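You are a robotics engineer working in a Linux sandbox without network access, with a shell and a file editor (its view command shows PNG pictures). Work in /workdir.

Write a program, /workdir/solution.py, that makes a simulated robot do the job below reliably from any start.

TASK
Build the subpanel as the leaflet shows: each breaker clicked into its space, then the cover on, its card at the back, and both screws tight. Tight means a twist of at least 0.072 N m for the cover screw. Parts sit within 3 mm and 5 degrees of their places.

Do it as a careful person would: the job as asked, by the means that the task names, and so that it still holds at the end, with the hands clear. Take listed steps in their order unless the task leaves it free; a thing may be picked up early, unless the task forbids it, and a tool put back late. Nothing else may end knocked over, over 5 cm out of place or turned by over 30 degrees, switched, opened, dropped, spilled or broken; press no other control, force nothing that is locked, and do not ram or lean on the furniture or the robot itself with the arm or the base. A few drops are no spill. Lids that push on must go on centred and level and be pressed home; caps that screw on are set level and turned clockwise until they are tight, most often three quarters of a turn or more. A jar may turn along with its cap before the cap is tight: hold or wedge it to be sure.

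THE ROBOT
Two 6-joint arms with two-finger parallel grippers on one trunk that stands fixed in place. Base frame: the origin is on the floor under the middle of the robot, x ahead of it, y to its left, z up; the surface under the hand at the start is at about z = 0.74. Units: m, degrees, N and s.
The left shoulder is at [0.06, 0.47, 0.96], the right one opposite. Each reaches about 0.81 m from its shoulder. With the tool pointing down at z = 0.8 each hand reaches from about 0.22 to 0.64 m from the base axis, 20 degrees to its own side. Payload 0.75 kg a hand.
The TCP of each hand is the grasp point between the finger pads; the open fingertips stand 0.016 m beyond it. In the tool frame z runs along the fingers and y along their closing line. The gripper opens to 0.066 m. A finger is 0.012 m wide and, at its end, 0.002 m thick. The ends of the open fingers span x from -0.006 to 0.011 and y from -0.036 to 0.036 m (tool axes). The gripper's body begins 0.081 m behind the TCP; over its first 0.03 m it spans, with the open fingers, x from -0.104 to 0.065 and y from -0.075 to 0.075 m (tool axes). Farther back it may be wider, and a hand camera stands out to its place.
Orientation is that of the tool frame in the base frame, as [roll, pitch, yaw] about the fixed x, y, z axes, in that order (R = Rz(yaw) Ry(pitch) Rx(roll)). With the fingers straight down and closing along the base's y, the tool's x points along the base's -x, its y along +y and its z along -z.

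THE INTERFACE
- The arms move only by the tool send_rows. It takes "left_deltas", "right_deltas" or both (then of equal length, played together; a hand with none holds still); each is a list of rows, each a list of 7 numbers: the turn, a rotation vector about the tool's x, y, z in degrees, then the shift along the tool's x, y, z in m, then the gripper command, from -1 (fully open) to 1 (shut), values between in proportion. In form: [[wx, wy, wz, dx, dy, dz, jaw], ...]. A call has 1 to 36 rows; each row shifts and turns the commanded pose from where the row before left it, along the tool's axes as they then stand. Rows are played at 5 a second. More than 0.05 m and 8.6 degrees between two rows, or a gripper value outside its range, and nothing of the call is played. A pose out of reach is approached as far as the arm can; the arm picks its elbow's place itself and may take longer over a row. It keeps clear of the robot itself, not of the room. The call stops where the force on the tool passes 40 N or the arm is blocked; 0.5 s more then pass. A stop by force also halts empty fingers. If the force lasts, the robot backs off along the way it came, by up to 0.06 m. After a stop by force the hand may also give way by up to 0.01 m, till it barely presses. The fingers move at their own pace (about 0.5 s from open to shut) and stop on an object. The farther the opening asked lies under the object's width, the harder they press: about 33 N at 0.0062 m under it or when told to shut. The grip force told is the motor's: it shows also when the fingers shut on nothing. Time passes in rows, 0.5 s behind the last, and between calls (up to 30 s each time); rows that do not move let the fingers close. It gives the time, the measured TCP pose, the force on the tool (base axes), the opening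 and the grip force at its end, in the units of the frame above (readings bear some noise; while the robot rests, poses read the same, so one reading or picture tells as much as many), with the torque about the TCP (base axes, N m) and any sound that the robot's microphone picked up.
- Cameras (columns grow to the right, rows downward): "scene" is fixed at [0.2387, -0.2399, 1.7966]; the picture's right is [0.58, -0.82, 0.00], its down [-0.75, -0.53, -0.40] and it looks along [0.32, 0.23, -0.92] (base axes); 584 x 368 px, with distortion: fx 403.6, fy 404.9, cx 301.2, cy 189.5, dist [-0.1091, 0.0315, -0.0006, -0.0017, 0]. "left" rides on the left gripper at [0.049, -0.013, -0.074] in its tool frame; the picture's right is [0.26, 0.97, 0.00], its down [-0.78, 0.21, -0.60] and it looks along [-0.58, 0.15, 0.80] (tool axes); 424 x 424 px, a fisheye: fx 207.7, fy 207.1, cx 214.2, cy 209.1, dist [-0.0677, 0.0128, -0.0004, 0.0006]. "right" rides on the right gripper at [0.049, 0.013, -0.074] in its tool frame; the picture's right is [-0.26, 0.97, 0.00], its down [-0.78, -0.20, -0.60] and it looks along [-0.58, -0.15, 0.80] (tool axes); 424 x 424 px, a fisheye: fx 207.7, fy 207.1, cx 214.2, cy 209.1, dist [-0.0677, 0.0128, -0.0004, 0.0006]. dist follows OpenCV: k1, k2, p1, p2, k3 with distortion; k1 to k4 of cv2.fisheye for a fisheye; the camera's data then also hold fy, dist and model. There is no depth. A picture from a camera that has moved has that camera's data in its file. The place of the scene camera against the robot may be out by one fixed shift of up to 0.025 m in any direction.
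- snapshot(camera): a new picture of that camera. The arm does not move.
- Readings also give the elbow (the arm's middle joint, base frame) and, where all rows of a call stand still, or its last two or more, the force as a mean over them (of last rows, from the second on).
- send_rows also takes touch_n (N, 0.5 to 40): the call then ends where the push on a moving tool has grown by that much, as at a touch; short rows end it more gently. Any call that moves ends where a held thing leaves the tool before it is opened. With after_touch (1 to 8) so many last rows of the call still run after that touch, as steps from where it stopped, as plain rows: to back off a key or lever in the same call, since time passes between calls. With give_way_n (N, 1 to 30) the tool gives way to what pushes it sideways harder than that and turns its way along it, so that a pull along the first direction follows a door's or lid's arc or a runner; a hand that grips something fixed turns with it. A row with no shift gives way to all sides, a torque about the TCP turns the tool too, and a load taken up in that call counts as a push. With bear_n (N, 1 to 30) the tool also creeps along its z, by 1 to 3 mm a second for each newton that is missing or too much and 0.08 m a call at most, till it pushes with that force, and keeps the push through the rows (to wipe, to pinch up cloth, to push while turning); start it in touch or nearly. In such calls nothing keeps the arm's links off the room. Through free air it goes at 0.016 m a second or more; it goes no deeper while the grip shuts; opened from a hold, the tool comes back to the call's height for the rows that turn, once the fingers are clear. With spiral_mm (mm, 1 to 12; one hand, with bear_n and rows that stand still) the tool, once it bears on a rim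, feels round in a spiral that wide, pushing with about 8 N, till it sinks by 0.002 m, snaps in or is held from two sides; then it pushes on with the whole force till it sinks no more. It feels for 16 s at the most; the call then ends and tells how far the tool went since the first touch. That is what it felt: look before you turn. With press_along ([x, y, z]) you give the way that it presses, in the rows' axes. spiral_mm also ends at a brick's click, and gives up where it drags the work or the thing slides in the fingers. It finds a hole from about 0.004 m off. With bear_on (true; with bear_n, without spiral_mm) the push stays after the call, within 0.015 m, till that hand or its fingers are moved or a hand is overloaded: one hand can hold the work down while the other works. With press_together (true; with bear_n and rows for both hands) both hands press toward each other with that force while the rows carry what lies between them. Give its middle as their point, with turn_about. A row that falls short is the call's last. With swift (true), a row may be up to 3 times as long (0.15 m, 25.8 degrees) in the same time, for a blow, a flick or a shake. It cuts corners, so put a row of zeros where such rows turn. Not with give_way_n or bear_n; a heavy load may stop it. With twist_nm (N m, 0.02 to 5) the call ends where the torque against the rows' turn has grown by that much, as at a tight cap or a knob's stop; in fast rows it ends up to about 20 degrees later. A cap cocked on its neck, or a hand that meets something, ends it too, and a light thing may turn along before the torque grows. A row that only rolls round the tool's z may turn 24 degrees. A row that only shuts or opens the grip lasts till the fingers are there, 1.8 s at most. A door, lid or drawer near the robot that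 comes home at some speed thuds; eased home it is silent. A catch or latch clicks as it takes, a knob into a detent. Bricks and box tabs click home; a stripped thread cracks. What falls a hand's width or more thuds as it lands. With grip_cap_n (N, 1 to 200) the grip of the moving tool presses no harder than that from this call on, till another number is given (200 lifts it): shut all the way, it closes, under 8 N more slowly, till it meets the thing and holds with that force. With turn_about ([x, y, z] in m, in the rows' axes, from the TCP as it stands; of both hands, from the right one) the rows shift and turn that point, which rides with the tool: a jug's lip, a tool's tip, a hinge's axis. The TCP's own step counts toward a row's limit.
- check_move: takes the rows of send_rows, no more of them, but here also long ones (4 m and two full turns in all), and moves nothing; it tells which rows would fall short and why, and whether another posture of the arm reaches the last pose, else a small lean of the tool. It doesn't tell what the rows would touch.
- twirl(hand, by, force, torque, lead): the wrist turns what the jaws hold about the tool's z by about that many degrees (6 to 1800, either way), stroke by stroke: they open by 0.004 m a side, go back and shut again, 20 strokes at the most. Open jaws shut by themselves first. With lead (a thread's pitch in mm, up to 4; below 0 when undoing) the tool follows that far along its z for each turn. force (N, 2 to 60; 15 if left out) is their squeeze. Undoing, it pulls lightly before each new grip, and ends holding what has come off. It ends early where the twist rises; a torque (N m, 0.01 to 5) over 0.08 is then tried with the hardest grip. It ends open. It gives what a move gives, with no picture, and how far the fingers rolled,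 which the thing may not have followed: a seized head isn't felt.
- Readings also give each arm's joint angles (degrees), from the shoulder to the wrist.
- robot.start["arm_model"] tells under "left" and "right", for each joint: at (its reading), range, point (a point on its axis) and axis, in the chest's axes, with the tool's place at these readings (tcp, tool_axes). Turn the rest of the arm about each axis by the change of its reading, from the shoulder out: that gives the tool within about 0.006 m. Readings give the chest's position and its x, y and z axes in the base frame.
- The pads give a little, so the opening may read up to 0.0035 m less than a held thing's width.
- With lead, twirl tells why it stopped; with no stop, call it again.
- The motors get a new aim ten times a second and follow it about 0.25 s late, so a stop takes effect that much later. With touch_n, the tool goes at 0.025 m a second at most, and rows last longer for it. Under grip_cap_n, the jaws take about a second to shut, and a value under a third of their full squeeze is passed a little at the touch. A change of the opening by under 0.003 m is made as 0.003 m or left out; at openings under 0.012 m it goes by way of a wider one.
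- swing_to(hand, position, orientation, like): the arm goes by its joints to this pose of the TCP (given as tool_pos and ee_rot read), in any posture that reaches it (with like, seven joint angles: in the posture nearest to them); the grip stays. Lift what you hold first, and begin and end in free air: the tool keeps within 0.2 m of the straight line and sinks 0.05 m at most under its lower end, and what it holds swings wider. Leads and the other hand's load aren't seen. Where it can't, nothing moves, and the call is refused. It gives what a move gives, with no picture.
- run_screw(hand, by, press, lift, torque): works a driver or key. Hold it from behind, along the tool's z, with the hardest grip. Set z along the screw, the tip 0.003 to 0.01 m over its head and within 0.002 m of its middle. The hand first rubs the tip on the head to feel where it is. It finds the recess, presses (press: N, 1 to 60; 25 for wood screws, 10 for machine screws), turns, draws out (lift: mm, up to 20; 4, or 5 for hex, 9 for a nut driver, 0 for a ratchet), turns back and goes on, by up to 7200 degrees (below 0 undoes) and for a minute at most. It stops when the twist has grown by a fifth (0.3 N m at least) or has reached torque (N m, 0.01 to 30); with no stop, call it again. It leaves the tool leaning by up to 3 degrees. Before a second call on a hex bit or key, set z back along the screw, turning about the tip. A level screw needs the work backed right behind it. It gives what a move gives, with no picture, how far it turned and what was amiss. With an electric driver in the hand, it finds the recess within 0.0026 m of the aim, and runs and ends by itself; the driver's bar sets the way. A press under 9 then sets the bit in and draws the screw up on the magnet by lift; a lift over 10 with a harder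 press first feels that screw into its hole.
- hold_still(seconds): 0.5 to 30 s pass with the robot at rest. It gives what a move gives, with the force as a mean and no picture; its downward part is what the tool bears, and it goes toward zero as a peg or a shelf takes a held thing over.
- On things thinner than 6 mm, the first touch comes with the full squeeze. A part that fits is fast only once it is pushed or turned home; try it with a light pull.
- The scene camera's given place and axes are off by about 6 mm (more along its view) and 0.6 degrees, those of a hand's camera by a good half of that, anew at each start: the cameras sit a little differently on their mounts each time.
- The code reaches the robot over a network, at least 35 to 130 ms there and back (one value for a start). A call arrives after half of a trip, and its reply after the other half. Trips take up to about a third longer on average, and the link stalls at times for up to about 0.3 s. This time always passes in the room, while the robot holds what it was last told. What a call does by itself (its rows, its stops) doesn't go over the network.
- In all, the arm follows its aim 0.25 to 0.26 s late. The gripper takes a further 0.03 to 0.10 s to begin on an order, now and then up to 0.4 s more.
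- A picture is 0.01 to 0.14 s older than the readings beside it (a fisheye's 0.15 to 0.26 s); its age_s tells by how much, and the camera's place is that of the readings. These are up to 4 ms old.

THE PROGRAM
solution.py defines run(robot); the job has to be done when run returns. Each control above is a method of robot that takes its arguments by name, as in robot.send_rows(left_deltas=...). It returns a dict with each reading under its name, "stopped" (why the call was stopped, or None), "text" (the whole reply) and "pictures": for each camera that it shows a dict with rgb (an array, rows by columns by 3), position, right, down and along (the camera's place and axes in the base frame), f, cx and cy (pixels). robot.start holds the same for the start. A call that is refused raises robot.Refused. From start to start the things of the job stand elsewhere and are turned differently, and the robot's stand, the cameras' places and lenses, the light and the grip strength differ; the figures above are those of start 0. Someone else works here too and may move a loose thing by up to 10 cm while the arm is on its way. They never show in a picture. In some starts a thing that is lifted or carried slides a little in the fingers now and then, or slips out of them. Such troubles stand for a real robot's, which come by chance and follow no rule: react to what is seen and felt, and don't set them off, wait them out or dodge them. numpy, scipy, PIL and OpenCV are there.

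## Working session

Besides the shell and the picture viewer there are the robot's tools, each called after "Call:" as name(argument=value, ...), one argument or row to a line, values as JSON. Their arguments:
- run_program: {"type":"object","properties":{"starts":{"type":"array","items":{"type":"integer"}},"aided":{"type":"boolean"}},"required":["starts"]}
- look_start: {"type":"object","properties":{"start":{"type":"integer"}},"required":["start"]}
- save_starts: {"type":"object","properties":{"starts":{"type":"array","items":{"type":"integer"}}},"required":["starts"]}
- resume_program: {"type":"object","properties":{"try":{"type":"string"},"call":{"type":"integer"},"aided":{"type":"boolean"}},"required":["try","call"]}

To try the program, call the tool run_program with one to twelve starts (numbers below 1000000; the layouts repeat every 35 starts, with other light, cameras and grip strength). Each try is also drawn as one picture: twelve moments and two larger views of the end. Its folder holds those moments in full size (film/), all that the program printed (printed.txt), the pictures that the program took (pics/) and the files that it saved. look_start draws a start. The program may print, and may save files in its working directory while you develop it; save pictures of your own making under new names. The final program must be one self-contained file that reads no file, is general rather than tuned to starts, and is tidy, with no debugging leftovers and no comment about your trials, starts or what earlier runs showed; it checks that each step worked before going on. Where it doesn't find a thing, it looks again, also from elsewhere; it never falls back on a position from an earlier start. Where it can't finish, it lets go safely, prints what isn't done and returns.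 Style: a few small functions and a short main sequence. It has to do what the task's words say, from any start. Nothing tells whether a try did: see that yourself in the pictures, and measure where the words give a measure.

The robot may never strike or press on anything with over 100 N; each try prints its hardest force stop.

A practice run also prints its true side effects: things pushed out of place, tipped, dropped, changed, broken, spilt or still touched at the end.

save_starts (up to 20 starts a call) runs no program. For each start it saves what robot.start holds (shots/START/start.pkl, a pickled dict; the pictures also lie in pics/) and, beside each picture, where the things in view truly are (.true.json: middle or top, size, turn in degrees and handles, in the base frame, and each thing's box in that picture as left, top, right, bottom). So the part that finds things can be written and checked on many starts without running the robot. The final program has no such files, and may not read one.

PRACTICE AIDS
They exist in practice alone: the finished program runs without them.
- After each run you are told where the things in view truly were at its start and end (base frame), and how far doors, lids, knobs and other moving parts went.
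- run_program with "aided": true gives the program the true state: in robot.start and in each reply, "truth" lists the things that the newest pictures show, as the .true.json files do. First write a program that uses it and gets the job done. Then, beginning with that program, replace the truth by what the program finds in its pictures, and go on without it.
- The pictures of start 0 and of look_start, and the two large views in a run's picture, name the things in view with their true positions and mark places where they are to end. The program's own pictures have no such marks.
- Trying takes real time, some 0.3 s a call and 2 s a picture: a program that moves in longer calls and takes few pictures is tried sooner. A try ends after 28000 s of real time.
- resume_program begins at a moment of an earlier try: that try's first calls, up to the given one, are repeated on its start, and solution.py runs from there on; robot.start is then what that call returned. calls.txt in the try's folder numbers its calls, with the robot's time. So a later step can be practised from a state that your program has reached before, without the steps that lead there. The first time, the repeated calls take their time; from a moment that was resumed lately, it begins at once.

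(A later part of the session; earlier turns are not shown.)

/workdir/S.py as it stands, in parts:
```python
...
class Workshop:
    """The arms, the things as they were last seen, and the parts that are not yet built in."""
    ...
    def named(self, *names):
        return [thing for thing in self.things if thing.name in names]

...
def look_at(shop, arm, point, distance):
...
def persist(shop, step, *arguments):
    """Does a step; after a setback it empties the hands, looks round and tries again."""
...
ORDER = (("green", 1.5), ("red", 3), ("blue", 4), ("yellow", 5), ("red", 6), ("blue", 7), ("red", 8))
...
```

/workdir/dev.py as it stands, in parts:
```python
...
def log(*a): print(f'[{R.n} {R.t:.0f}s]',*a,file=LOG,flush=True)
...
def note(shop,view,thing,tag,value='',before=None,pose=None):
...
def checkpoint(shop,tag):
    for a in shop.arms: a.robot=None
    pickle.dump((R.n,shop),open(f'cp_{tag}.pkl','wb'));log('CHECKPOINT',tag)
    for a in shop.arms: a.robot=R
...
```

```bash
cd /workdir; cat src/f_find.py src/g_plan.py
```

```text
# ---------------------------------------------------------------- finding things

# For each paint: its usual tone, the spread of that, and how much warmer it looks in the shade.
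LOOKS = {"wood": (5.0, 0.98, 0.17, 0.6, 0.17, 0.08, 0.4), "pine": (5.1, 1.24, 0.17, 0.3, 0.07, 0.05, 0.6),
         "dark": (4.1, 0.2, 0.04, 0.5, 0.22, 0.1, 0), "white": (5.45, 0.27, 0.09, 0.35, 0.2, 0.08, 0),
         "steel": (5.0, 0.05, 0.06, 0.55, 0.2, 0.08, 0), "floor": (4.4, 0.25, 0.07, 0.6, 0.22, 0.1, 0),
         "black": (3.6, 0.25, 0.03, 0.45, 0.3, 0.12, 0), "metal": (4.7, 0.5, 0.09, 0.8, 0.25, 0.1, 0.5),
         "copper": (4.2, 1.1, 0.0, 0.6, 0.5, 0.15, 0), "orange": (4.75, 2.2, 0.1, 0.7, 0.5, 0.17, 0),
         "red": (4.5, 1.7, -0.62, 0.9, 0.6, 0.22, 0), "blue": (4.6, -1.2, -0.05, 0.9, 0.5, 0.12, 0),
         "yellow": (4.8, 2.1, 0.68, 0.9, 0.7, 0.22, 0), "green": (4.5, -0.05, 0.88, 0.8, 0.35, 0.33, 0)}
LOOK = np.array([LOOKS[name] for name in PAINTS], np.float32)
ORANGER, GREYER = (1.3, 2.2, 0, -8.6), (-0.3, -2, 0, 3.65)
UPS = {"driver": [X], **{colour: [Z, -Y, Y, X, -X] for colour in COLOURS}}


def likeness(tones, paint):
    """How well tones fit a paint, from 0 to 1."""
    miss = tones - LOOK[paint, :3]
    miss[..., 1] += LOOK[paint, 6] * miss[..., 0]
    miss /= LOOK[paint, 3:6]
    return np.minimum(1, np.exp(0.5 - 0.5 * np.einsum("...c,...c", miss, miss)))


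def sight(view, points):
    """How well a view shows upward faces at these points."""
    away = view.camera[:3, 3] - points
    square = np.einsum("...c,...c", away, away)
    return sample(view.clear, view.pixels(points)) * np.maximum(away[..., 2], 0) ** 4 / square ** 3


def resting(thing, spot, yaw, up=None):
    """The thing on the bench at a spot, turned by `yaw`; `up` is the direction in its own frame that points up."""
    R = thing.pose[:3, :3] if up is None else Rotation.align_vectors([Z], [up])[0].as_matrix()
    placed = thing.at(frame(rot(Z, yaw) @ R))
    return placed.at(shift(*(spot - placed.middle)[:2], BENCH - placed.lowest) @ placed.pose)


def probes(thing, cell):
    """For each paint that shows from above, points that have it; the wood right around the thing counts too."""
    reach = thing.solid.radius + 5 * cell
    points = grid(-reach, reach, -reach, reach, cell / 2, 1.2)
    depth, paint = thing.solid.cast(apply(inv(thing.pose), points.reshape(-1, 3)), -thing.pose[2:3, :3])
    height, paint = (1.2 - depth).reshape(points.shape[:2]), paint.reshape(points.shape[:2])
    low = abs(height - BENCH) < 0.09
    away = cv2.distanceTransform(np.uint8(~low), cv2.DIST_L2, 3)
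    paint = np.where(low, paint, np.where((away > 3) & (away < 8) & np.isinf(height), PAINT["wood"], HIDDEN))
    points[..., 2] = np.where(low, height, BENCH)
    groups = {}
    for number in np.unique(paint[paint < HIDDEN]):
        inner = cv2.erode(np.uint8(paint == number), np.ones((3, 3)))
        if inner.sum() >= 4:
            groups[number] = np.random.default_rng(0).permutation(points[inner > 0])[:36 if inner.sum() > 99 else 8]
    return groups


class Scan:
    """Maps of the paints that several views show at each height over a part of the bench."""

    def __init__(self, views, area, cell):
        self.views, self.cell, self.points = views, cell, grid(*area, cell).astype(np.float32)
        self.level = functools.lru_cache(None)(self.level)

    def level(self, number):
        points = self.points + np.float32(1.5 * self.cell * number * Z)
        maps, total = np.zeros((HIDDEN,) + points.shape[:2], np.float32), np.full(points.shape[:2], 0.1)
        for view in self.views:
            weight = sight(view, points)
            seen = weight > 0.3
            if seen.any():
                tones = sample(view.tones, view.pixels(points))[seen]
                maps[:, seen] += likeness(tones, np.arange(HIDDEN)[:, None]) * weight[seen]
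                total[seen] += weight[seen]
        return np.float32(maps / total)

    def candidates(self, sought, count):
        """The likeliest poses of a thing, best first."""
        found, (rows, columns, _) = [], self.points.shape
        for up in UPS.get(sought.name, [Z]):
            thing = resting(sought, np.zeros(3), 0, up)
            groups, pad = probes(thing, self.cell), int(thing.solid.radius / self.cell) + 8
            padded = functools.lru_cache(None)(lambda level, paint: np.pad(self.level(level)[paint], pad))
            best, angle = np.zeros((2, rows, columns), np.float32)
            limit = 45 if thing.name in ("box", "leaflet") else 180
            for yaw in np.arange(-limit, limit, min(15, 130 * self.cell / thing.solid.radius)):
                score = np.ones_like(best)
                for paint, points in groups.items():
                    cells = np.round((points @ rot(Z, yaw).T - BENCH * Z) / self.cell / [1, 1, 1.5]).astype(int)
                    score *= 0.05 + sum(padded(k, paint)[pad + i:pad + i + rows, pad + j:pad + j + columns]
                                        for i, j, k in cells) / len(cells)
                angle[score > best], best = yaw, np.maximum(best, score)
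            for i, j in np.argwhere((best == cv2.dilate(best, np.ones((9, 9)))) & (best > 0.15 ** len(groups))):
                found.append((best[i, j] ** (1 / len(groups)), self.points[i, j], angle[i, j], thing))
        return [resting(thing, spot, yaw) for _, spot, yaw, thing in sorted(found, key=lambda hit: -hit[0])[:count]]


def agreement(thing, views, others):
    """How well the views show each of the thing's paints where it should be, from 0 to 1."""
    points, total, weight = apply(thing.pose, thing.solid.inner), np.zeros(HIDDEN + 1), np.zeros(HIDDEN + 1)
    for view in views:
        away = points - view.camera[:3, 3]
        _, paint, owner = trace(view, unit(away), [thing] + [other for other in others if other is not thing])
        own = (owner == 0) & (paint < HIDDEN)
        if own.any():
            near = 1 / norm(away[own], axis=1) ** 3
            np.add.at(total, paint[own], near * likeness(sample(view.tones, view.pixels(points[own])), paint[own]))
            np.add.at(weight, paint[own], near)
    shown = weight > 0.01 * weight.sum()
    return np.average(total[shown] / weight[shown], weights=weight[shown] ** 0.25) if shown.any() else 0.0


def best_views(thing, views, count=6):
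    points = apply(thing.pose, thing.solid.inner)
    return sorted(views, key=lambda view: -sight(view, points).mean())[:count]


def bars(views, area, height, cue, length, width):
    """Bars that stand out by a linear cue of their tone: contrast, middle and heading, best first."""
    cell = min(0.004, width / 4)
    points = grid(*area, cell, BENCH + height).astype(np.float32)
    total, weight = 0, 0.1
    for view in views:
        seen = sight(view, points)
        total = total + seen * np.clip(sample(view.tones, view.pixels(points)) @ cue[:3] + cue[3], 0, 1)
        weight = weight + seen
    level, reach = np.float32(total / weight), cell * int((length / 2 + 0.012) / cell + 1)
    offsets = grid(-reach, reach + cell / 2, -reach, reach + cell / 2, cell)
    best, angle = np.zeros((2,) + level.shape, np.float32)
    for yaw in range(0, 180, 10):
        local, score = (offsets @ rot(Z, yaw))[..., :2], 1
        beyond = abs(local) - [length / 2, width / 2]
        for axis, sign in itertools.product((0, 1), (1, -1)):
            band = (sign * local[..., axis] >= 0) & (beyond[..., 1 - axis] < 0)
            inner, outer = (band & (abs(beyond[..., axis] - at) < 0.004) for at in (-0.004, 0.006))
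            score = np.minimum(score, cv2.filter2D(level, -1, np.float32(inner / inner.sum() - outer / outer.sum())))
        angle[score > best], best = yaw, np.maximum(best, score)
    peaks = np.argwhere((best == cv2.dilate(best, np.ones((15, 15)))) & (best > 0.1))
    return sorted([(best[i, j], points[i, j], angle[i, j]) for i, j in peaks], key=lambda bar: -bar[0])


def fit(thing, views, others, **options):
    """Refines a thing's pose and tells how well it then matches the views, from 0 to 1."""
    return refine(thing, views, others, **options) * agreement(thing, views, others)


def covered(point, things, margin=0.008):
    return any((abs(apply(inv(thing.pose), point) - thing.solid.middle) < thing.solid.half + margin).all()
               for thing in things)


def find_things(views, sought):
    """As many as it can of the sought things, where these views show them."""
    scan, found = Scan(views, AREA, 0.004), []
    for group in (["box"], ["cover"], ["leaflet"], COLOURS, ["driver"]):
        missing = [thing.name for thing in sought if thing.name in group]
        options = [option for name, thing in {thing.name: thing for thing in sought if thing.name in group}.items()
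                   for option in scan.candidates(thing, 12 if name == "leaflet" else 3 * missing.count(name) + 2)
                   if not covered(option.middle, found)]
        scores = [fit(option, best_views(option, views), found, reach=(10, 4)) for option in options]
        for k in np.argsort(scores)[::-1]:
            if scores[k] > 0.2 and options[k].name in missing and not covered(options[k].middle, found):
                found.append(options[k])
                missing.remove(options[k].name)
    for thing in found:
        refine(thing, best_views(thing, views), found, reach=(4, 3))
    return found


def find_holder(views, things, area):
    return [Thing("holder", HOLDER, frame(rot(Z, yaw + 90), point - 0.019 * Z))
            for _, point, yaw in bars(views, area, 0.019, ORANGER, 0.078, 0.036) if not covered(point, things)][:1]


def lying_screw(point, head):
    return resting(Thing("screw", SCREW, frame(rot(Y, 82))), point, head)


def find_screws(views, things, area):
    """Whatever may be a screw lying on the bench, the likeliest first."""
    return [lying_screw(point, yaw) for score, point, yaw in bars(views, area, 0.003, GREYER, 0.02, 0.005)
            if score > 0.33 and not covered(point, things, 0.005)]


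# ---------------------------------------------------------------- grips, places and ways

LIMITS = np.array([[-120, -80, 12, -135, 14, -168], [120, 67, 160, 135, 122, 168]])
REACH = 0.596
CLEAR_HEIGHT = BENCH + 0.12
TIP = shift(0.003, 0, 0.0165)
TAB = np.array([-49.6, 0, 14.5])
SPOTS = grid(0.26, 0.62, -0.58, 0.49, 0.02).reshape(-1, 3)

Grip = collections.namedtuple("Grip", "frame width opening")


def pinches(tip, toward, closing, width, spare):
    """The two grips, in a thing's frame (mm), whose fingers point one way and close along another."""
    R = np.array([np.cross(closing, toward), closing, toward]).T
    return [Grip(frame(R @ rot(Z, flip), np.divide(tip, 1000)) @ inv(TIP), width / 1000, min(OPEN, (width + spare) / 1000))
            for flip in (0, 180)]


def leaning(tip, closing, tilts, width, spare, onward=0.0):
    """Grips from above that lean about their closing line; the fingers' lowest corner is level with `tip`."""
    grips = []
    for tilt in [s * tilt for tilt in tilts for s in ((1, -1) if tilt else (1,))]:
        toward = rot(closing, tilt) @ -Z
        grips += pinches(tip + onward * toward * [1, 1, 0] + 6 * norm(toward[:2]) * Z, toward, closing, width, spare)
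    return grips


def nose_grips(breaker, tilts):
    """Grips on the ends of a breaker's nose that keep the fingers off its shoulders."""
    half = 1000 * breaker.solid.half[1]
    depth = min(20, half + 5)
    return [grip for tilt in tilts for grip in leaning(
        (60.3 + depth * max(0, np.tan(np.radians(tilt - 70)))) * Z, X, [tilt], 43, 15, depth - half)]


def end_grips(breaker):
    """Grips across a lying breaker's foot and shoulder."""
    side, half = np.sign(breaker.pose[2, 1]), 1000 * breaker.solid.half[1]
    return [grip for tilt in (30, 20, 45, 55) for end in (1, -1) for grip in pinches(
        (end * (24.5 + 6 * np.cos(np.radians(tilt))), side * (half - 17), 29.3),
        rot(Z, -end * side * tilt) @ (-side * Y), Z, 58.5, 8)]


def grips_for(thing):
    """The ways to hold a thing, the best first."""
    if thing.name == "driver":
        return [grip for roll in (0, 20, -20) for tilt in (0, 20, -20, 40, -40) for toward in [rot(Z, roll) @ rot(Y, tilt) @ -X]
                for grip in pinches(48 * Z + (6 - abs(roll) / 10) * toward, toward, rot(Z, roll) @ Y, 31, 13)]
    if thing.name == "cover":
        return (leaning(TAB, X, (25, 10, 40, 55), 10.6, 20) + leaning(TAB, Y, (25, 10, 40, 55), 42, 18))
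    if thing.name == "screw":
        return [grip for tilt in (48, 70, 90, 115, 135) for grip in screw_grips(tilt)]
    if abs(thing.pose[2, 1]) > 0.9:
        return nose_grips(thing, (55, 65, 75, 90)) + end_grips(thing)
    sides = [grip for tilt in range(-135, 136, 15) for toward in [rot(Y, tilt) @ -Z] if toward @ thing.pose[2, :3] < -0.45
             for grip in pinches(38 * Z + 5 * toward, toward, Y, 2000 * thing.solid.half[1], 16)]
    return nose_grips(thing, (0, 20, 35, 50)) * int(thing.pose[2, 2] > 0.9) + sides


def screw_grips(tilt):
    """Grips on a lying screw's head with the fingers' corners; at tilt 0 they would point along the screw."""
    toward = rot(Y, -tilt) @ -Z
    return pinches(20.2 * Z + 3.2 * toward - 3.2 * np.sign(90 - tilt) * np.cross(Y, -toward), toward, Y, 9, 13)


def reaches(arm, M, spare=0):
    """Whether the arm reaches a tool frame with so many mm and degrees to spare."""
    if not 0.25 < stretch(arm.hand, M) < REACH - spare / 1000 or M[0, 3] - WRIST * M[0, 2] < 0.14:
        return False
    q = arm.joints_for(M)
    return (q > LIMITS[0] + spare).all() and (q < LIMITS[1] - spare).all()


def backed(M, distance):
    return M @ shift(0, 0, -distance)


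def raised(hand, M, height):
    """A tool frame lifted, and drawn toward the shoulder if the arm is too short for that."""
    wrist = M[:3, 3] - WRIST * M[:3, 2] + height * Z - SHOULDER[hand]
    pull = min(0, np.sqrt(REACH ** 2 - wrist[2] ** 2) / norm(wrist[:2]) - 1)
    return shift(*(pull * wrist[:2]), height) @ M


def can_grip(arm, thing, grip, others, margin=0.003):
    """Whether the open hand reaches this grip and has room on its way to it."""
    M = thing.pose @ grip.frame
    if not (reaches(arm, M) and reaches(arm, backed(M, 0.035))) or hand_at(M, grip.opening).lowest < BENCH:
        return False
    ways = [M, backed(M, 0.035), raised(arm.hand, M, 0.04), raised(arm.hand, backed(M, 0.035), 0.04)]
    return all(hand_at(F, grip.opening).room(others, margin) >= margin for F in ways)


def overhead(arm, M, load, things):
    """A tool frame moved up, and inward where need be, till the hand and its load clear everything."""
    for _ in range(20):
        parts = [hand_at(M, OPEN)] + [thing.at(M @ inv(grip.frame)) for thing, grip in load]
        short = CLEAR_HEIGHT - min(part.lowest for part in parts)
        if short < 0.001 and all(part.room(things, 0.02) >= 0.02 for part in parts):
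            break
        inward = 0.015 * unit((SHOULDER[arm.hand] - M[:3, 3]) * [1, 1, 0])
        M = raised(arm.hand, M, short) if short >= 0.001 else shift(*inward) @ M
    return M


def route(arm, M, load, things):
    """Joint angles from where the arm is, up, across and down to a tool frame."""
    def joints(F):
        return np.clip(arm.joints_for(F), LIMITS[0] - 3, LIMITS[1] + 3)
    A, B = overhead(arm, arm.tool, load, things), overhead(arm, M, load, things)
    count = int(abs((joints(B) - joints(A)) / [5, 5, 5, 7, 7, 8]).max()) + 2
    across = [overhead(arm, forward(arm.hand, q + arm.error[:6]), load, things)
              for q in np.linspace(joints(A), joints(B), count)[1:]]
    return [joints(F) for F in between(arm.tool, A, 0.02) + across + between(B, M, 0.015)]


def vantages(arm, point, distance, things):
    """Tool frames clear of everything from which the hand's camera sees a point well, the best first."""
    for farther, lean, slant, roll in itertools.product((0, 0.03, 0.06, 0.1), (5, 20, 35, 50), (0, -20, 20), (0, -70, 70, -140, 140)):
        M = pointing(arm.hand, point, lean, slant, roll)
        camera = M @ arm.mount
        sight_line = unit(camera[:3, 2] - 0.5 * camera[:3, 1])
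        M[:3, 3] += point - (distance + farther) * sight_line - camera[:3, 3]
        hand = hand_at(M, OPEN)
        if reaches(arm, M, 3) and hand.lowest > BENCH + 0.02 and hand.room(things) > 0.015:
            yield M


def free_spots(others, home):
    """Spots on the bench, the roomy ones near `home` first."""
    room = np.min([other.solid.distance(apply(inv(other.pose), SPOTS + 0.005 * Z)) for other in others], axis=0)
    order = np.argsort(0.2 * norm(SPOTS[:, :2] - home, axis=1) - np.minimum(room, 0.08))
    return SPOTS[order][room[order] > 0.03]


def strain(arm, M):
    """How far the arm is from an easy posture, and its camera from looking down."""
    return abs(arm.joints_for(M)[3:] - [0, 65, 0]) @ [1, 0.7, 0.15] + 40 * (M @ arm.mount)[2, 2]


def find_place(arm, thing, grip, up, others, spots, good, keep_out):
    """A place on the bench where this arm can set the thing down, and that `good` accepts."""
    turned = [resting(thing, np.zeros(3), yaw, up) for yaw in range(0, 360, 15)]
    tools = np.array([option.pose @ grip.frame for option in turned])
    if hand_at(tools[0], grip.opening).lowest < BENCH:
        return None
    wrists = tools[:, :3, 3] - WRIST * tools[:, :3, 2] - SHOULDER[arm.hand]
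    for spot in spots * [1, 1, 0]:
        places = [turned[k].at(shift(*spot) @ turned[k].pose)
                  for k in np.flatnonzero(norm(wrists + spot, axis=1) < REACH - 0.015)]
        places = [place for place in places if reaches(arm, place.pose @ grip.frame, 12)]
        for place in sorted(places, key=lambda option: strain(arm, option.pose @ grip.frame)):
            if place.room(others + keep_out, 0.02) >= 0.02 and can_grip(arm, place, grip, others, 0.01) and good(place):
                return place
    return None


def in_the_way(things, thing, goal, margin):
    """Those things that the thing would come too close to as it slides to a goal."""
    steps = [thing.at(pose) for pose in between(thing.pose, goal, 0.02, 5)]
    return [other for other in things if other.room(steps) < min(margin, other.room([thing]) - 0.002)]


def zone(things):
    """The convex space that these things take up."""
    corners = np.vstack([apply(thing.pose, thing.solid.corners) for thing in things])
    return Thing("zone", Solid([("zone", 1000 * corners[ConvexHull(corners).vertices])], 12), np.eye(4))
```

```bash
cd /workdir; cat src/h_act.py src/i_arrange.py src/j_breakers.py src/z_dev.py
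```

```text
# ---------------------------------------------------------------- looking, taking and putting

# Hand poses about the shoulder: azimuth toward the middle, radius, height, lean, slant and roll.
SURVEY = ((-8, 0.36, 0.96, -10, 15, 0), (15, 0.32, 0.98, -15, -20, 45), (52, 0.42, 0.97, -10, 0, 85),
          (55, 0.55, 0.93, 15, 20, 115), (36, 0.65, 0.92, 35, 0, 160), (5, 0.65, 0.92, 35, 0, 160),
          (12, 0.50, 0.94, 5, -25, 70), (25, 0.52, 0.92, -5, 0, 0), (52, 0.52, 0.96, -5, -10, -20),
          (35, 0.40, 0.95, 10, 25, -70), (0, 0.50, 0.94, 15, -20, -105), (18, 0.65, 0.92, 35, 0, -160))
TRIES = 2
WEIGHTS = {"cover": 4.8, "green": 2.0, "screw": 0.0}
SEEN_BEFORE = np.array([0.005, 0.005, 0.0005, 0.2, 0.2, 4])
AROUND = ((15, 0), (-15, 0), (0, 15), (0, -15))
ONE_SPACE_OFF = [(0, 25.4 * spaces) for spaces in (-3, -2, -1, 1, 2, 3)]


class Setback(Exception):
    """A step has gone wrong, and the things have to be found again."""


class Workshop:
    """The arms, the things as they were last seen, and the parts that are not yet built in."""

    def __init__(self, robot, kit):
        self.arms = self.right, self.left = Arm(robot, "right"), Arm(robot, "left")
        self.kit = [Thing(name, SOLIDS[name], np.eye(4)) for name in kit]
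        self.things, self.stale, self.calibrated, self.middle = [], True, False, None

    def named(self, *names):
        return [thing for thing in self.things if thing.name in names]

    def one(self, name):
        if not self.named(name):
            raise Setback(f"the {name} is not in sight")
        return self.named(name)[0]

    def others(self, thing):
        return [other for other in self.things if other is not thing]


def travel(shop, arm, M, load=()):
    """Takes a hand over everything to a tool frame, with the other arm out of the way."""
    for other in shop.arms:
        if other is not arm and not other.parked:
            park(shop, other)
    things = [thing for thing in shop.things if thing not in [held for held, _ in load]]
    if arm.unsure:
        arm.line(overhead(arm, arm.tool, load, things))
        arm.sync()
    arm.parked = False
    if not arm.follow(route(arm, M, load, things)):
        raise Setback(f"the {arm.hand} arm was stopped on its way")


def park(shop, arm):
    arm.parked = True
    M = pointing(arm.hand, SHOULDER[arm.hand] * [1, 1.1, 0] + [0.26, 0, 1.02])
    if arm.unsure:
        arm.line(overhead(arm, arm.tool, (), shop.things))
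        arm.sync()
    arm.follow(route(arm, M, (), shop.things))


def tour(shop, arm, swing):
    """Pictures of this arm's half of the bench, and with each where the camera sits on the hand as read."""
    side, shots = -np.sign(SHOULDER[arm.hand][1]), []
    arm.grip(OPEN)
    for azimuth, radius, height, lean, slant, roll in SURVEY:
        spot = SHOULDER[arm.hand] * [1, 1, 0] + radius * rot(Z, side * (azimuth + swing))[:, 0] + height * Z
        travel(shop, arm, pointing(arm.hand, spot, lean, side * slant, side * roll))
        arm.rest()
        picture = arm.picture()
        shots.append((picture, inv(read_pose(arm.reply, arm.hand)) @ camera_frame(picture)))
    if not shop.calibrated:
        arm.mount = nudged(arm.mount, np.mean([gap(arm.mount, mount) for _, mount in shots], axis=0))
    return [arm.view(picture) for picture, _ in shots]


def survey(shop):
    """Finds everything on the bench, looking again from elsewhere while a part is missing."""
    views = []
    for swing in (0, -12, 8):
        views += tour(shop, shop.right, swing) + tour(shop, shop.left, swing)
        if not shop.calibrated:
            errors = {arm.hand: arm.error for arm in shop.arms}
            calibrate(views, {arm.hand: arm.mount for arm in shop.arms}, errors)
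            shop.right.error, shop.left.error, shop.calibrated = errors["right"], errors["left"], True
        shop.things = find_things(views, shop.kit) + [Thing("stand", STAND, np.eye(4))]
        if len(shop.named("box", "cover", *COLOURS)) == sum(part.name not in ("driver", "leaflet") for part in shop.kit):
            break
    shop.middle = shop.one("box").middle[1] if shop.middle is None else shop.middle
    shop.things += find_holder(views, shop.things, (0.45, 0.8, shop.middle - 0.55, shop.middle + 0.55))
    shop.things += find_screws(views, shop.things, (0.22, 0.82, shop.middle - 0.6, shop.middle + 0.6))[:3]
    shop.stale = False
    keep(views, shop)
    log("surveyed", *[(t.name, t.middle.round(3)) for t in shop.things])


def confirm(shop, view, thing, loose=SEEN_BEFORE, guesses=(), about=None):
    """Corrects the pose of a thing that should be in this view; `guesses` are shifts (mm) to try besides."""
    others, best = shop.others(thing), (0.07, None)
    for number, guess in enumerate([(0, 0), *guesses]):
        option = thing.at(shift(*rot(Z, heading(thing.pose[:3, 0])) @ np.r_[guess, 0] / 1000) @ thing.pose)
        edges = refine(option, [view], others, loose, about, (16, 6, 3))
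        match = (edges > 0.3) * edges * agreement(option, [view], others) / (1.15 if number else 1)
        best = max(best, (match, option.pose), key=lambda hit: hit[0])
    before, thing.pose = thing.pose, thing.pose if best[1] is None else best[1]
    note(shop, view, thing, "confirm", best[0], before)
    if best[1] is None:
        raise Setback(f"the {thing.name} is not where it was")


def look_at(shop, arm, point, distance):
    M = next(vantages(arm, point, distance, shop.things), None)
    if M is None:
        raise Setback(f"the {arm.hand} hand finds no place to look from")
    arm.grip(OPEN)
    travel(shop, arm, M)
    return arm.look()


def held_as(shop, view, thing, grip):
    """The grip as the hand's camera shows it."""
    if abs(view.opening - grip.width) > 0.005:
        raise Setback(f"the {thing.name} has slipped out")
    thing.pose = before = view.tool @ inv(grip.frame)
    match = refine(thing, [view], shop.things, IN_HAND, view.tool @ TIP, (20, 8, 3))
    note(shop, view, thing, "held", match, before)
    thing.pose = thing.pose if match > 0.3 else before
    return grip._replace(frame=inv(thing.pose) @ view.tool)


def approach(shop, arm, thing, grip):
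    """Brings the open fingers round a thing."""
    arm.grip(grip.opening)
    travel(shop, arm, backed(thing.pose @ grip.frame, 0.035))
    confirm(shop, arm.look(), thing, guesses=ONE_SPACE_OFF if thing.name == "box" else AROUND)
    M = thing.pose @ grip.frame
    if not (arm.line(backed(M, 0.025)) and arm.line(M, 0.006)):
        raise Setback(f"the hand was stopped at the {thing.name}")
    arm.settle(M, 1.2, 3)


def take(shop, arm, thing, grip):
    approach(shop, arm, thing, grip)
    if abs(arm.grip(0) - grip.width) > 0.005:
        let_go(arm, grip)
        raise Setback(f"the grip on the {thing.name} failed")
    arm.load, arm.holding = WEIGHTS.get(thing.name, 1.0), (thing, grip, thing.at(thing.pose))
    note(shop, None, thing, "taken", arm.opening, arm.tool @ inv(grip.frame))


def let_go(arm, grip):
    arm.load, arm.holding = 0.0, None
    arm.grip(grip.opening)
    arm.line(backed(arm.tool, 0.035), 0.006, free=False)


def lifted(M, height):
    return shift(0, 0, height) @ M


def put(shop, arm, thing, grip, place):
    travel(shop, arm, lifted(place.pose @ grip.frame, 0.02), [(thing, grip)])
    grip = held_as(shop, arm.look(), thing, grip)
    M = place.pose @ grip.frame
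    arm.line(lifted(M, 0.005), 0.005)
    arm.settle(lifted(M, 0.005), 1.5, 2)
    arm.line(lifted(M, -0.0015), 0.002, free=False)
    let_go(arm, grip)
    thing.pose = place.pose
    confirm(shop, arm.look(), thing)


def set_down(shop):
    """Empties both hands: what is still held goes back to where it was taken."""
    for arm in shop.arms:
        if arm.holding and abs(arm.opening - arm.holding[1].width) < 0.005:
            with contextlib.suppress(Setback):
                put(shop, arm, *arm.holding)
        if arm.holding:
            let_go(arm, arm.holding[1])


def persist(shop, step, *arguments):
    """Does a step; after a setback it empties the hands, looks round and tries again."""
    for tries_left in range(TRIES, -1, -1):
        try:
            if shop.stale:
                survey(shop)
            return step(shop, *arguments)
        except Setback as setback:
            print(f"setback: {setback}")
            log("SETBACK", setback)
            set_down(shop)
            shop.stale = True
            if not tries_left:
                raise


# ---------------------------------------------------------------- arranging the bench

STATION = shift(0.32, -0.085, BENCH)
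LOOSE = COLOURS + ("driver", "screw")
PINCHED = np.array([0.003, 0.003, 0.0005, 0.2, 0.2, 8])
TOP_GRIP = leaning(60.3 * Z, X, [0], 43, 15)[1]


def nearest_first(shop, thing):
    return sorted(shop.arms, key=lambda arm: norm(thing.middle - SHOULDER[arm.hand]))


def move(shop, thing, ups, good, keep_out=(), home=None):
    """Sets a thing down at a place that `good` accepts, if a hand can; tells whether it did."""
    others, grips = shop.others(thing), grips_for(thing)
    for arm in nearest_first(shop, thing):
        spots = free_spots(others + list(keep_out), thing.middle[:2] if home is None else home[arm.hand])
        spots = spots[abs(spots[:, 1] - shop.middle) < 0.56]
        spots = spots[norm((spots - SHOULDER["right"])[:, :2], axis=1) < {ready: 0.58, passed_over: 0.69}.get(good, 2)]
        for pair in zip(grips[::2], grips[1::2]):
            for grip in sorted(pair, key=lambda grip: strain(arm, thing.pose @ grip.frame)):
                for up in ups if can_grip(arm, thing, grip, others) else ():
                    place = find_place(arm, thing, grip, up, others, spots,
                                       lambda place: good(shop, place, others, 0.01), list(keep_out))
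                    if place:
                        take(shop, arm, thing, grip)
                        put(shop, arm, thing, grip, place)
                        return True
    return False


def drag(shop, arm, thing, grip, goal):
    """Slides a thing over the bench by a grip, in short stretches with a look after each."""
    approach(shop, arm, thing, grip)
    lead = np.zeros(3)
    for _ in range(8 if abs(arm.grip(0) - grip.width) < min(0.005, 0.7 * grip.width) else 0):
        away = gap(thing.pose, goal) * [1, 1, 0, 0, 0, 1]
        if norm(away[:2]) < 0.006 and abs(away[5]) < 12:
            break
        M = nudged(thing.pose, away / max(1, norm(away[:2]) / 0.09, abs(away[5]) / 30)) @ grip.frame
        held = inv(arm.tool) @ thing.pose
        arm.line(shift(*lead) @ M, 0.012, free=False)
        lead = np.clip((lead + M[:3, 3] - arm.tool[:3, 3]) * [0.7, 0.7, 0], -0.02, 0.02)
        log("drag lead", lead, arm.force)
        pose = arm.tool @ held
        thing.pose = frame(rot(Z, heading(pose[:3, 0])), [*pose[:2, 3], thing.pose[2, 3]])
        confirm(shop, arm.look(), thing, PINCHED, about=shift(*arm.tool[:3, 3]))
    arm.press([arm.tool], np.zeros(3))
    let_go(arm, grip)
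    confirm(shop, arm.look(), thing)


def draw_near(shop, thing):
    """Presses the shut fingertips on a flat thing and draws it toward a shoulder; tells whether there was a way."""
    arm, others = nearest_first(shop, thing)[0], shop.others(thing)
    if thing.name == "cover":
        tip = min(apply(thing.pose, np.array([(x, y, SHEET) for x in (-50, 50) for y in (-75, 75)]) / 1000),
                  key=lambda point: norm(point - SHOULDER[arm.hand]))
    else:
        tip = apply(thing.pose, 0.036 * Z) + thing.solid.half[1] * Z
    for length, veer, lean in itertools.product((0.09, 0.05), (0, 25, -25, 50, -50, 70, -70), (20, 35, 50)):
        way = shift(*rot(Z, veer) @ unit((SHOULDER[arm.hand] - tip) * [1, 1, 0]) * length)
        M = pointing(arm.hand, tip, lean) @ inv(TIP)
        M = lifted(M, tip[2] - hand_at(M, 0).lowest)
        if (all(reaches(arm, F, 10) and hand_at(F, 0).room(others) > 0.005 for F in (M, way @ M))
                and not in_the_way(others, thing, way @ thing.pose, 0.005)):
            arm.grip(0)
            travel(shop, arm, lifted(M, 0.02))
            if arm.line(M, 0.004, free=False):
                arm.press([M] * 3 + between(M, way @ M, 0.006), -(2 + 1.8 * WEIGHTS.get(thing.name, 1.0)) * Z)
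            arm.line(raised(arm.hand, arm.tool, 0.03), free=False)
            survey(shop)
            return True
    return False


def ready(shop, breaker, others, margin=0.003):
    """Whether a breaker stands where the right hand can take it from above."""
    return (breaker.pose[2, 2] > 0.9 and reaches(shop.right, breaker.pose @ TOP_GRIP.frame, 1000 * margin)
            and can_grip(shop.right, breaker, TOP_GRIP, others, margin))


def passed_over(shop, breaker, others, margin=0.003):
    """Whether a breaker stands where the right hand can take it by leaning."""
    return breaker.pose[2, 2] > 0.9 and any(
        reaches(shop.right, breaker.pose @ grip.frame, 1000 * margin) and can_grip(shop.right, breaker, grip, others, margin)
        for grip in nose_grips(breaker, [35]))


def handy(shop, thing, others, margin=0.003):
    """Whether a thing lies so that it is easily taken again."""
    arm = nearest_first(shop, thing)[0]
    grips = nose_grips(thing, [35 if thing.pose[2, 2] > 0.9 else 55]) if thing.name in COLOURS else grips_for(thing)[:2]
    return any(reaches(arm, thing.pose @ grip.frame, 20) and can_grip(arm, thing, grip, others, margin) for grip in grips)


def put_aside(shop, thing, keep_out):
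    if thing.name == "driver":
        return move(shop, thing, [None], lambda *_: True, keep_out, {"left": (0.1, 0.6), "right": (0.1, -0.7)})
    if thing.name == "screw":
        return move(shop, thing, [None], handy, keep_out, {"left": (0.45, 0), "right": (0.42, -0.5)})
    return move(shop, thing, [Z], ready, keep_out) or move(shop, thing, [Z, None, -Y, Y], handy, keep_out)


def make_room(shop, thing, keep_out=()):
    """Takes the nearest neighbour that can be moved away from a thing."""
    around = zone([thing.at(shift(x, y, 0) @ thing.pose) for x, y in itertools.product((-0.08, 0.08), repeat=2)])
    near = [other for other in shop.named(*LOOSE) if other is not thing and other.room([around]) < 0.01]
    return any(put_aside(shop, other, [around, *keep_out]) for other in sorted(near, key=lambda other: other.room([thing], 0.2)))


def clear_away(shop, keep_out):
    """Moves as many loose things as it can out of some spaces."""
    for _ in range(12):
        blocking = [thing for thing in shop.named(*LOOSE) if thing.room(keep_out) < 0.012]
        if not (any(put_aside(shop, thing, keep_out) for thing in blocking)
                or any(make_room(shop, thing, keep_out) for thing in blocking)):
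            return


def stand_ready(shop, colour):
    """A breaker of this colour that stands ready for the right hand."""
    for _ in range(8):
        breakers = sorted(shop.named(colour), key=lambda thing: norm(thing.middle - SHOULDER["right"]))
        lying = [breaker for breaker in breakers if breaker.pose[2, 2] < 0.9]
        for breaker in breakers:
            if ready(shop, breaker, shop.others(breaker)):
                return breaker
        if not (any(move(shop, breaker, [Z], ready) for breaker in breakers)
                or any(move(shop, breaker, [Z], passed_over) for breaker in breakers
                       if not passed_over(shop, breaker, shop.others(breaker)))
                or any(move(shop, breaker, [Z], handy) for breaker in lying)
                or any(move(shop, breaker, [None, Z, -Y, Y], handy) for breaker in breakers
                       if not handy(shop, breaker, shop.others(breaker)))
                or any(make_room(shop, breaker) for breaker in breakers)
                or any(draw_near(shop, breaker) for breaker in lying)):
            break
    raise Setback(f"no {colour} breaker can be taken")


def station_box(shop):
    """Draws the box by its front wall to where both arms can work on it."""
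    for _ in range(4):
        box = shop.one("box")
        away = gap(box.pose, STATION)
        if norm(away[:2]) < 0.015 and abs(away[5]) < 14:
            return
        way = between(box.pose, STATION, 0.012, 1)
        options = [(arm, grip) for grip in leaning((-78.5, 0, 54), X, (25, 35, 45), 2.5, 22) for arm in shop.arms
                   if all(reaches(arm, F @ grip.frame, 4) for F in [box.pose] + way)
                   and reaches(arm, backed(box.pose @ grip.frame, 0.035))]
        if not options:
            break
        arm, grip = min(options, key=lambda option: sum(strain(option[0], F @ option[1].frame) for F in (box.pose, STATION)))
        hands = [hand_at(backed(F @ grip.frame, back), grip.opening) for F in (box.pose, STATION) for back in (0, 0.035)]
        clear_away(shop, [zone([box] + [box.at(shift(0, y, 0) @ STATION) for y in (-0.03, 0.04)]), zone(hands)])
        if in_the_way(shop.named(*LOOSE), box, STATION, 0):
            break
        drag(shop, arm, box, grip, STATION)
    raise Setback("the box cannot be drawn near")


# ---------------------------------------------------------------- the breakers

ORDER = (("green", 1.5), ("red", 3), ("blue", 4), ("yellow", 5), ("red", 6), ("blue", 7), ("red", 8))
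SEATED = np.array([0.002, 0.002, 0.002, 2, 2, 2])


def build_in(shop, part, place):
    """Makes a part a piece of the box."""
    box = shop.one("box")
    pieces = [(paint, apply(place, np.divide(corners, 1000)) * 1000) for paint, corners in part.solid.parts]
    box.solid = Solid(box.solid.parts + pieces, 4)
    shop.things.remove(part)
    shop.kit.remove(next(other for other in shop.kit if other.name == part.name))
    next(other for other in shop.kit if other.name == "box").solid = box.solid


def sight_in(shop, arm, part, grip, guesses=()):
    """Corrects the box's pose and the grip on a part from one picture."""
    view = arm.look()
    grip = held_as(shop, view, part, grip)
    confirm(shop, view, shop.one("box"), guesses=guesses)
    return grip


def press_home(arm, M):
    """Presses straight down toward a tool frame, harder while nothing gives way; tells whether it clicked."""
    snaps, force = arm.snaps, 0
    while arm.snaps == snaps and force < 32:
        height = arm.tool[2, 3] - M[2, 3]
        pushed = arm.press([lifted(M, max(0, height - 0.002))], -force * Z)
        log(f"press {force}", arm.force, (gap(M, arm.tool) * [1000, 1000, 1000, 1, 1, 1]).round(1))
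        if not pushed or force > 16 and height > 0.007 and arm.tool[2, 3] - M[2, 3] > 0.007:
            break
        force = force / 2 if arm.tool[2, 3] - M[2, 3] < height - 0.003 else force + 4
    arm.press([arm.tool], np.zeros(3))
    return arm.snaps > snaps


def click_in(shop, breaker, grip, seat):
    """Lowers the held breaker beside its neighbour and presses it home; tells whether it clicked."""
    arm, box = shop.right, shop.one("box")
    for height, aside, within in ((0.07, 0.004, 1.5), (0.018, 0.001, 0.8), (0.014, 0.0002, 0.4)):
        grip = sight_in(shop, arm, breaker, grip, ONE_SPACE_OFF if aside > 0.003 else ()) if aside != 0.001 else grip
        M = box.pose @ shift(0, -aside, height) @ seat @ grip.frame
        if not arm.line(M, 0.006):
            return False
        arm.settle(M, within, 4)
        note(shop, None, breaker, f"down {height}", arm.force, M @ inv(grip.frame), arm.tool @ inv(grip.frame))
    return press_home(arm, box.pose @ seat @ grip.frame)


def insert_breaker(shop, colour, space):
    station_box(shop)
    arm, breaker, box = shop.right, stand_ready(shop, colour), shop.one("box")
    seat = shift(0, 0.0254 * (4.5 - space), 0.013)
    take(shop, arm, breaker, TOP_GRIP)
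    travel(shop, arm, box.pose @ shift(0, -0.004, 0.09) @ seat @ TOP_GRIP.frame, [(breaker, TOP_GRIP)])
    for _ in range(3):
        if click_in(shop, breaker, TOP_GRIP, seat):
            let_go(arm, TOP_GRIP)
            breaker.pose = box.pose @ seat
            confirm(shop, arm.look(), breaker, SEATED)
            return build_in(shop, breaker, seat)
        arm.line(raised(arm.hand, arm.tool, 0.07), 0.006)
    raise Setback(f"the {colour} breaker does not click in")


# ---- development only
def note(*a): pass
def log(*a): pass
def checkpoint(*a): pass
def keep(*a): pass
```

```bash
cd /workdir; cat dev.py; cat solution.py; cat build.py; cat vw.py; cat lg.sh; cat plan_all.sh; ls runs | tail -20
```

```text
"""dev harness: logging, checkpoints, resume"""
import S,pickle,os,time,traceback,copy
from S import *
np.set_printoptions(precision=4,suppress=True,linewidth=200)
MM=np.array([1000,1000,1000,1,1,1])
class Counting:
    def __init__(s,r): s._r=r;s.n=0;s.start=r.start;s.Refused=r.Refused;s.t=0;s.truth=[];s.seen={}
    def __getattr__(s,k):
        f=getattr(s._r,k)
        def g(**a):
            s.n+=1;r=f(**a);s.t=r.get('t',s.t)
            pickle.dump((s.n,k,a,{x:y for x,y in r.items() if x not in('pictures','truth')},[(x.hand,x.command) for x in ARMS]),TR);TR.flush()
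            if k=='snapshot': s.truth=r.get('truth',[]);s.seen.update({(t['name'],tuple(t['centre'])):t for t in s.truth})
            elif r.get('stopped') or 'heard' in r['text'] or 'out of reach' in r['text']:
                log('   !!',k,r.get('stopped') or '',*[l[:150] for l in r['text'].split('\n') if 'heard' in l or 'out of reach' in l])
            return r
        return g
ARMS=[];TR=None;R=None;LOG=None;VS=None;NV=0
def log(*a): print(f'[{R.n} {R.t:.0f}s]',*a,file=LOG,flush=True)
def g1(A,B): return (gap(A,B)*MM).round(1)
def note(shop,view,thing,tag,value='',before=None,pose=None):
    global NV
    pose=thing.pose if pose is None and thing is not None else pose;ex=[]
    if view is not None:
        v=copy.copy(view);v.__dict__.pop('tones',0);v.__dict__.pop('clear',0)
        v.tag=f'{NV} {tag} {thing.name if thing else ""}';v.things=([thing.at(thing.pose)] if thing else [])+[o.at(o.pose) for o in shop.things if o is not thing];v.truth=R.truth
        v.things=[(t.name,t.pose,None if t.solid in S.SOLIDS.values() or t.name in('screw','holder','stand') else t.solid.parts) for t in v.things]
        pickle.dump(v,VS);VS.flush();ex.append(f'v{NV}');NV+=1
        if thing is not None and R.truth:
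            t=min(R.truth,key=lambda t:norm(t['centre']-thing.middle));ex.append(f"truth {t['name']} {((t['centre']-thing.middle)*1e3).round(1)} tilt {t['tilt']}")
    log(tag,thing.name if thing else '',np.round(value,4) if not isinstance(value,str) else value,'' if before is None else g1(before,pose),*ex)
NS=0
def keep(views,shop):
    global NS
    W=[copy.copy(v) for v in views]
    for v in W: v.__dict__.pop('tones',0);v.__dict__.pop('clear',0)
    pickle.dump((W,{a.hand:a.mount for a in shop.arms},{a.hand:a.error for a in shop.arms},list(R.seen.values()),shop.things,shop.kit),open(f'survey{NS}.pkl','wb'));NS+=1;R.seen={}
    ARMS[:]=shop.arms
def checkpoint(shop,tag):
    for a in shop.arms: a.robot=None
    pickle.dump((R.n,shop),open(f'cp_{tag}.pkl','wb'));log('CHECKPOINT',tag)
    for a in shop.arms: a.robot=R
def restore(path):
    n,shop=pickle.load(open(f'/workdir/runs/{path}.pkl','rb'))
    for a in shop.arms: a.robot=R
    for t in shop.things+shop.kit:
        for s in list(S.SOLIDS.values())+[S.SCREW,S.HOLDER,S.STAND]:
            if len(s.parts)==len(t.solid.parts) and [p for p,_ in s.parts]==[p for p,_ in t.solid.parts]: t.solid=s
    ARMS[:]=shop.arms
    return shop
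def begin(robot):
    global R,LOG,VS,TR
    TR=open('trace.pk','wb')
    R=Counting(robot);LOG=open('log.txt','w');VS=open('views.pk','wb');S.note=note;S.checkpoint=checkpoint;S.log=log;S.keep=keep
    return R
def guarded(f):
    def run(robot):
        try: f(begin(robot))
        except Exception as e: log(traceback.format_exc());print('EXC',repr(e)[:200])
        print('calls',R.n,'t',round(R.t),'cpu',round(time.process_time()))
    return run
import sys; sys.path.insert(0,'/workdir')
from dev import *
@guarded
def run(robot):
    shop=Workshop(robot,());a=shop.right;D=[]
    travel(shop,a,pointing('right',[.40,-.15,.95]))
    c0=a.command.copy()
    for j in range(6):
        for d in(.6,-.6,0):
            a.send([c0+d*np.eye(6)[j]]*2);D.append((a.command.copy(),a.q.copy(),a.force,np.array(a.reply['right_torque'])))
    pickle.dump(D,open('stiff.pkl','wb'))
    for roll in(90,0):
      for z in(.80,.95):
        for y in(.0,-.08,-.16,-.24,-.32):
            A=frame(DOWN@rot(Z,roll),[.25,y,z]);B=shift(-.25,0,0)@A;rows=[];last=forward('right',a.command)
            for M in [lifted(A,.05),A]+between(A,B,.0101):
                st=inv(last)@M;last=M;rows.append(np.r_[rotvec(st),st[:3,3],-1].tolist())
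            t=robot.check_move(right_deltas=rows)['text'];log(roll,z,y,t[:200].replace('\n',' '))
import glob,sys
src=''.join(open(f).read() for f in sorted(glob.glob('/workdir/src/*.py')))
open('/workdir/S.py','w').write(src)
"""vw.py RUN cols half scale sel...   (sel: view numbers, a-b ranges or words; half 0 = whole picture)"""
from dv import *
import sys,glob
ALL={**SOLIDS,'screw':SCREW,'holder':HOLDER,'stand':STAND}
def load(run):
    f=open(glob.glob(f'runs/{run}*/views.pk')[0] if '_' not in run else f'runs/{run}/views.pk','rb');V=[];C={}
    while True:
        try: v=pickle.load(f)
        except EOFError: return V
        v.things=[Thing(n,ALL[n] if parts is None else C.get(len(parts)) or C.setdefault(len(parts),Solid(parts,4)),p) for n,p,parts in v.things];V.append(v)
def chosen(V,sel):
    ok=lambda i,v,k:(int(k.split('-')[0])<=i<=int(k.split('-')[-1])) if k[0].isdigit() else k in v.tag
    return [v for i,v in enumerate(V) if not sel or any(ok(i,v,k) for k in sel)]
def show(v,half,sc):
    th=v.things
    if half: im=overlay(v,th[:1],half,sc,.7,th[1:],th[0].middle if th[0].solid.radius<.12 else apply(v.tool,[.003,0,.04]))
    else:
        im=cv2.resize((255*(v.rgb/255.)**.8).astype(np.uint8),None,fx=sc,fy=sc)
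        for u in v.pixels(outline(th[0],v,th[1:])[0]): cv2.circle(im,tuple(np.round((u+.5)*sc-.5).astype(int).tolist()),0,(0,255,0),-1)
    cv2.putText(im,v.tag,(3,14),0,.45,(255,255,0));return im
if __name__=='__main__':
    sheet([show(v,int(sys.argv[3]),eval(sys.argv[4])) for v in chosen(load(sys.argv[1]),sys.argv[5:])],int(sys.argv[2]))
#!/bin/bash
# lg.sh RUN pattern before after max
grep -v '^  ' runs/$1/log.txt | sed -E 's/ truth [a-z ]+/ T/; s/ +/ /g; s/\[ /[/g; s/surveyed.*/surveyed/' | grep -E -B${3:-0} -A${4:-0} "$2" | head -${5:-60} | cut -c1-170
(python3 t_plan.py v/a.png $(seq 0 11) > v/p1.txt & python3 t_plan.py v/b.png $(seq 12 ${1:-23}) > v/p2.txt; wait); cat v/p1.txt v/p2.txt | awk '{n=0;for(i=3;i<=NF;i++)if($i!="+")n++; printf "%s:%s:%d%s ",$1,$2,n,(/FAIL/?"\n"$0"\n":"")}' | cut -c1-400
027_start13
027_start14
027_start15
027_start16
027_start17
027_start18
027_start19
027_start20
027_start21
027_start22
027_start23
028_start0
028_start1
029_start0
030_start0
031_start0
031_start1
031_start2
031_start3
032_start0
```

```bash
cd /workdir; export OMP_NUM_THREADS=1; python3 build.py; cat > solution.py <<'E'
import sys; sys.path.insert(0,'/workdir')
from dev import *
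KIT=("box","cover","leaflet","driver")+tuple(c for c,_ in ORDER)
def peek(shop):
    for t in shop.named("screw","holder"):
        try:
            v=look_at(shop,shop.right,t.middle,0.125);note(shop,v,t,"peek")
        except Setback as e: log('peek failed',e)
@guarded
def run(robot):
    shop=Workshop(robot,KIT)
    persist(shop,peek);checkpoint(shop,'survey')
    persist(shop,station_box);checkpoint(shop,'station')
    for c,s in ORDER:
        persist(shop,insert_breaker,c,s);checkpoint(shop,f'b{s}')
E
```

```text
(no output)
```

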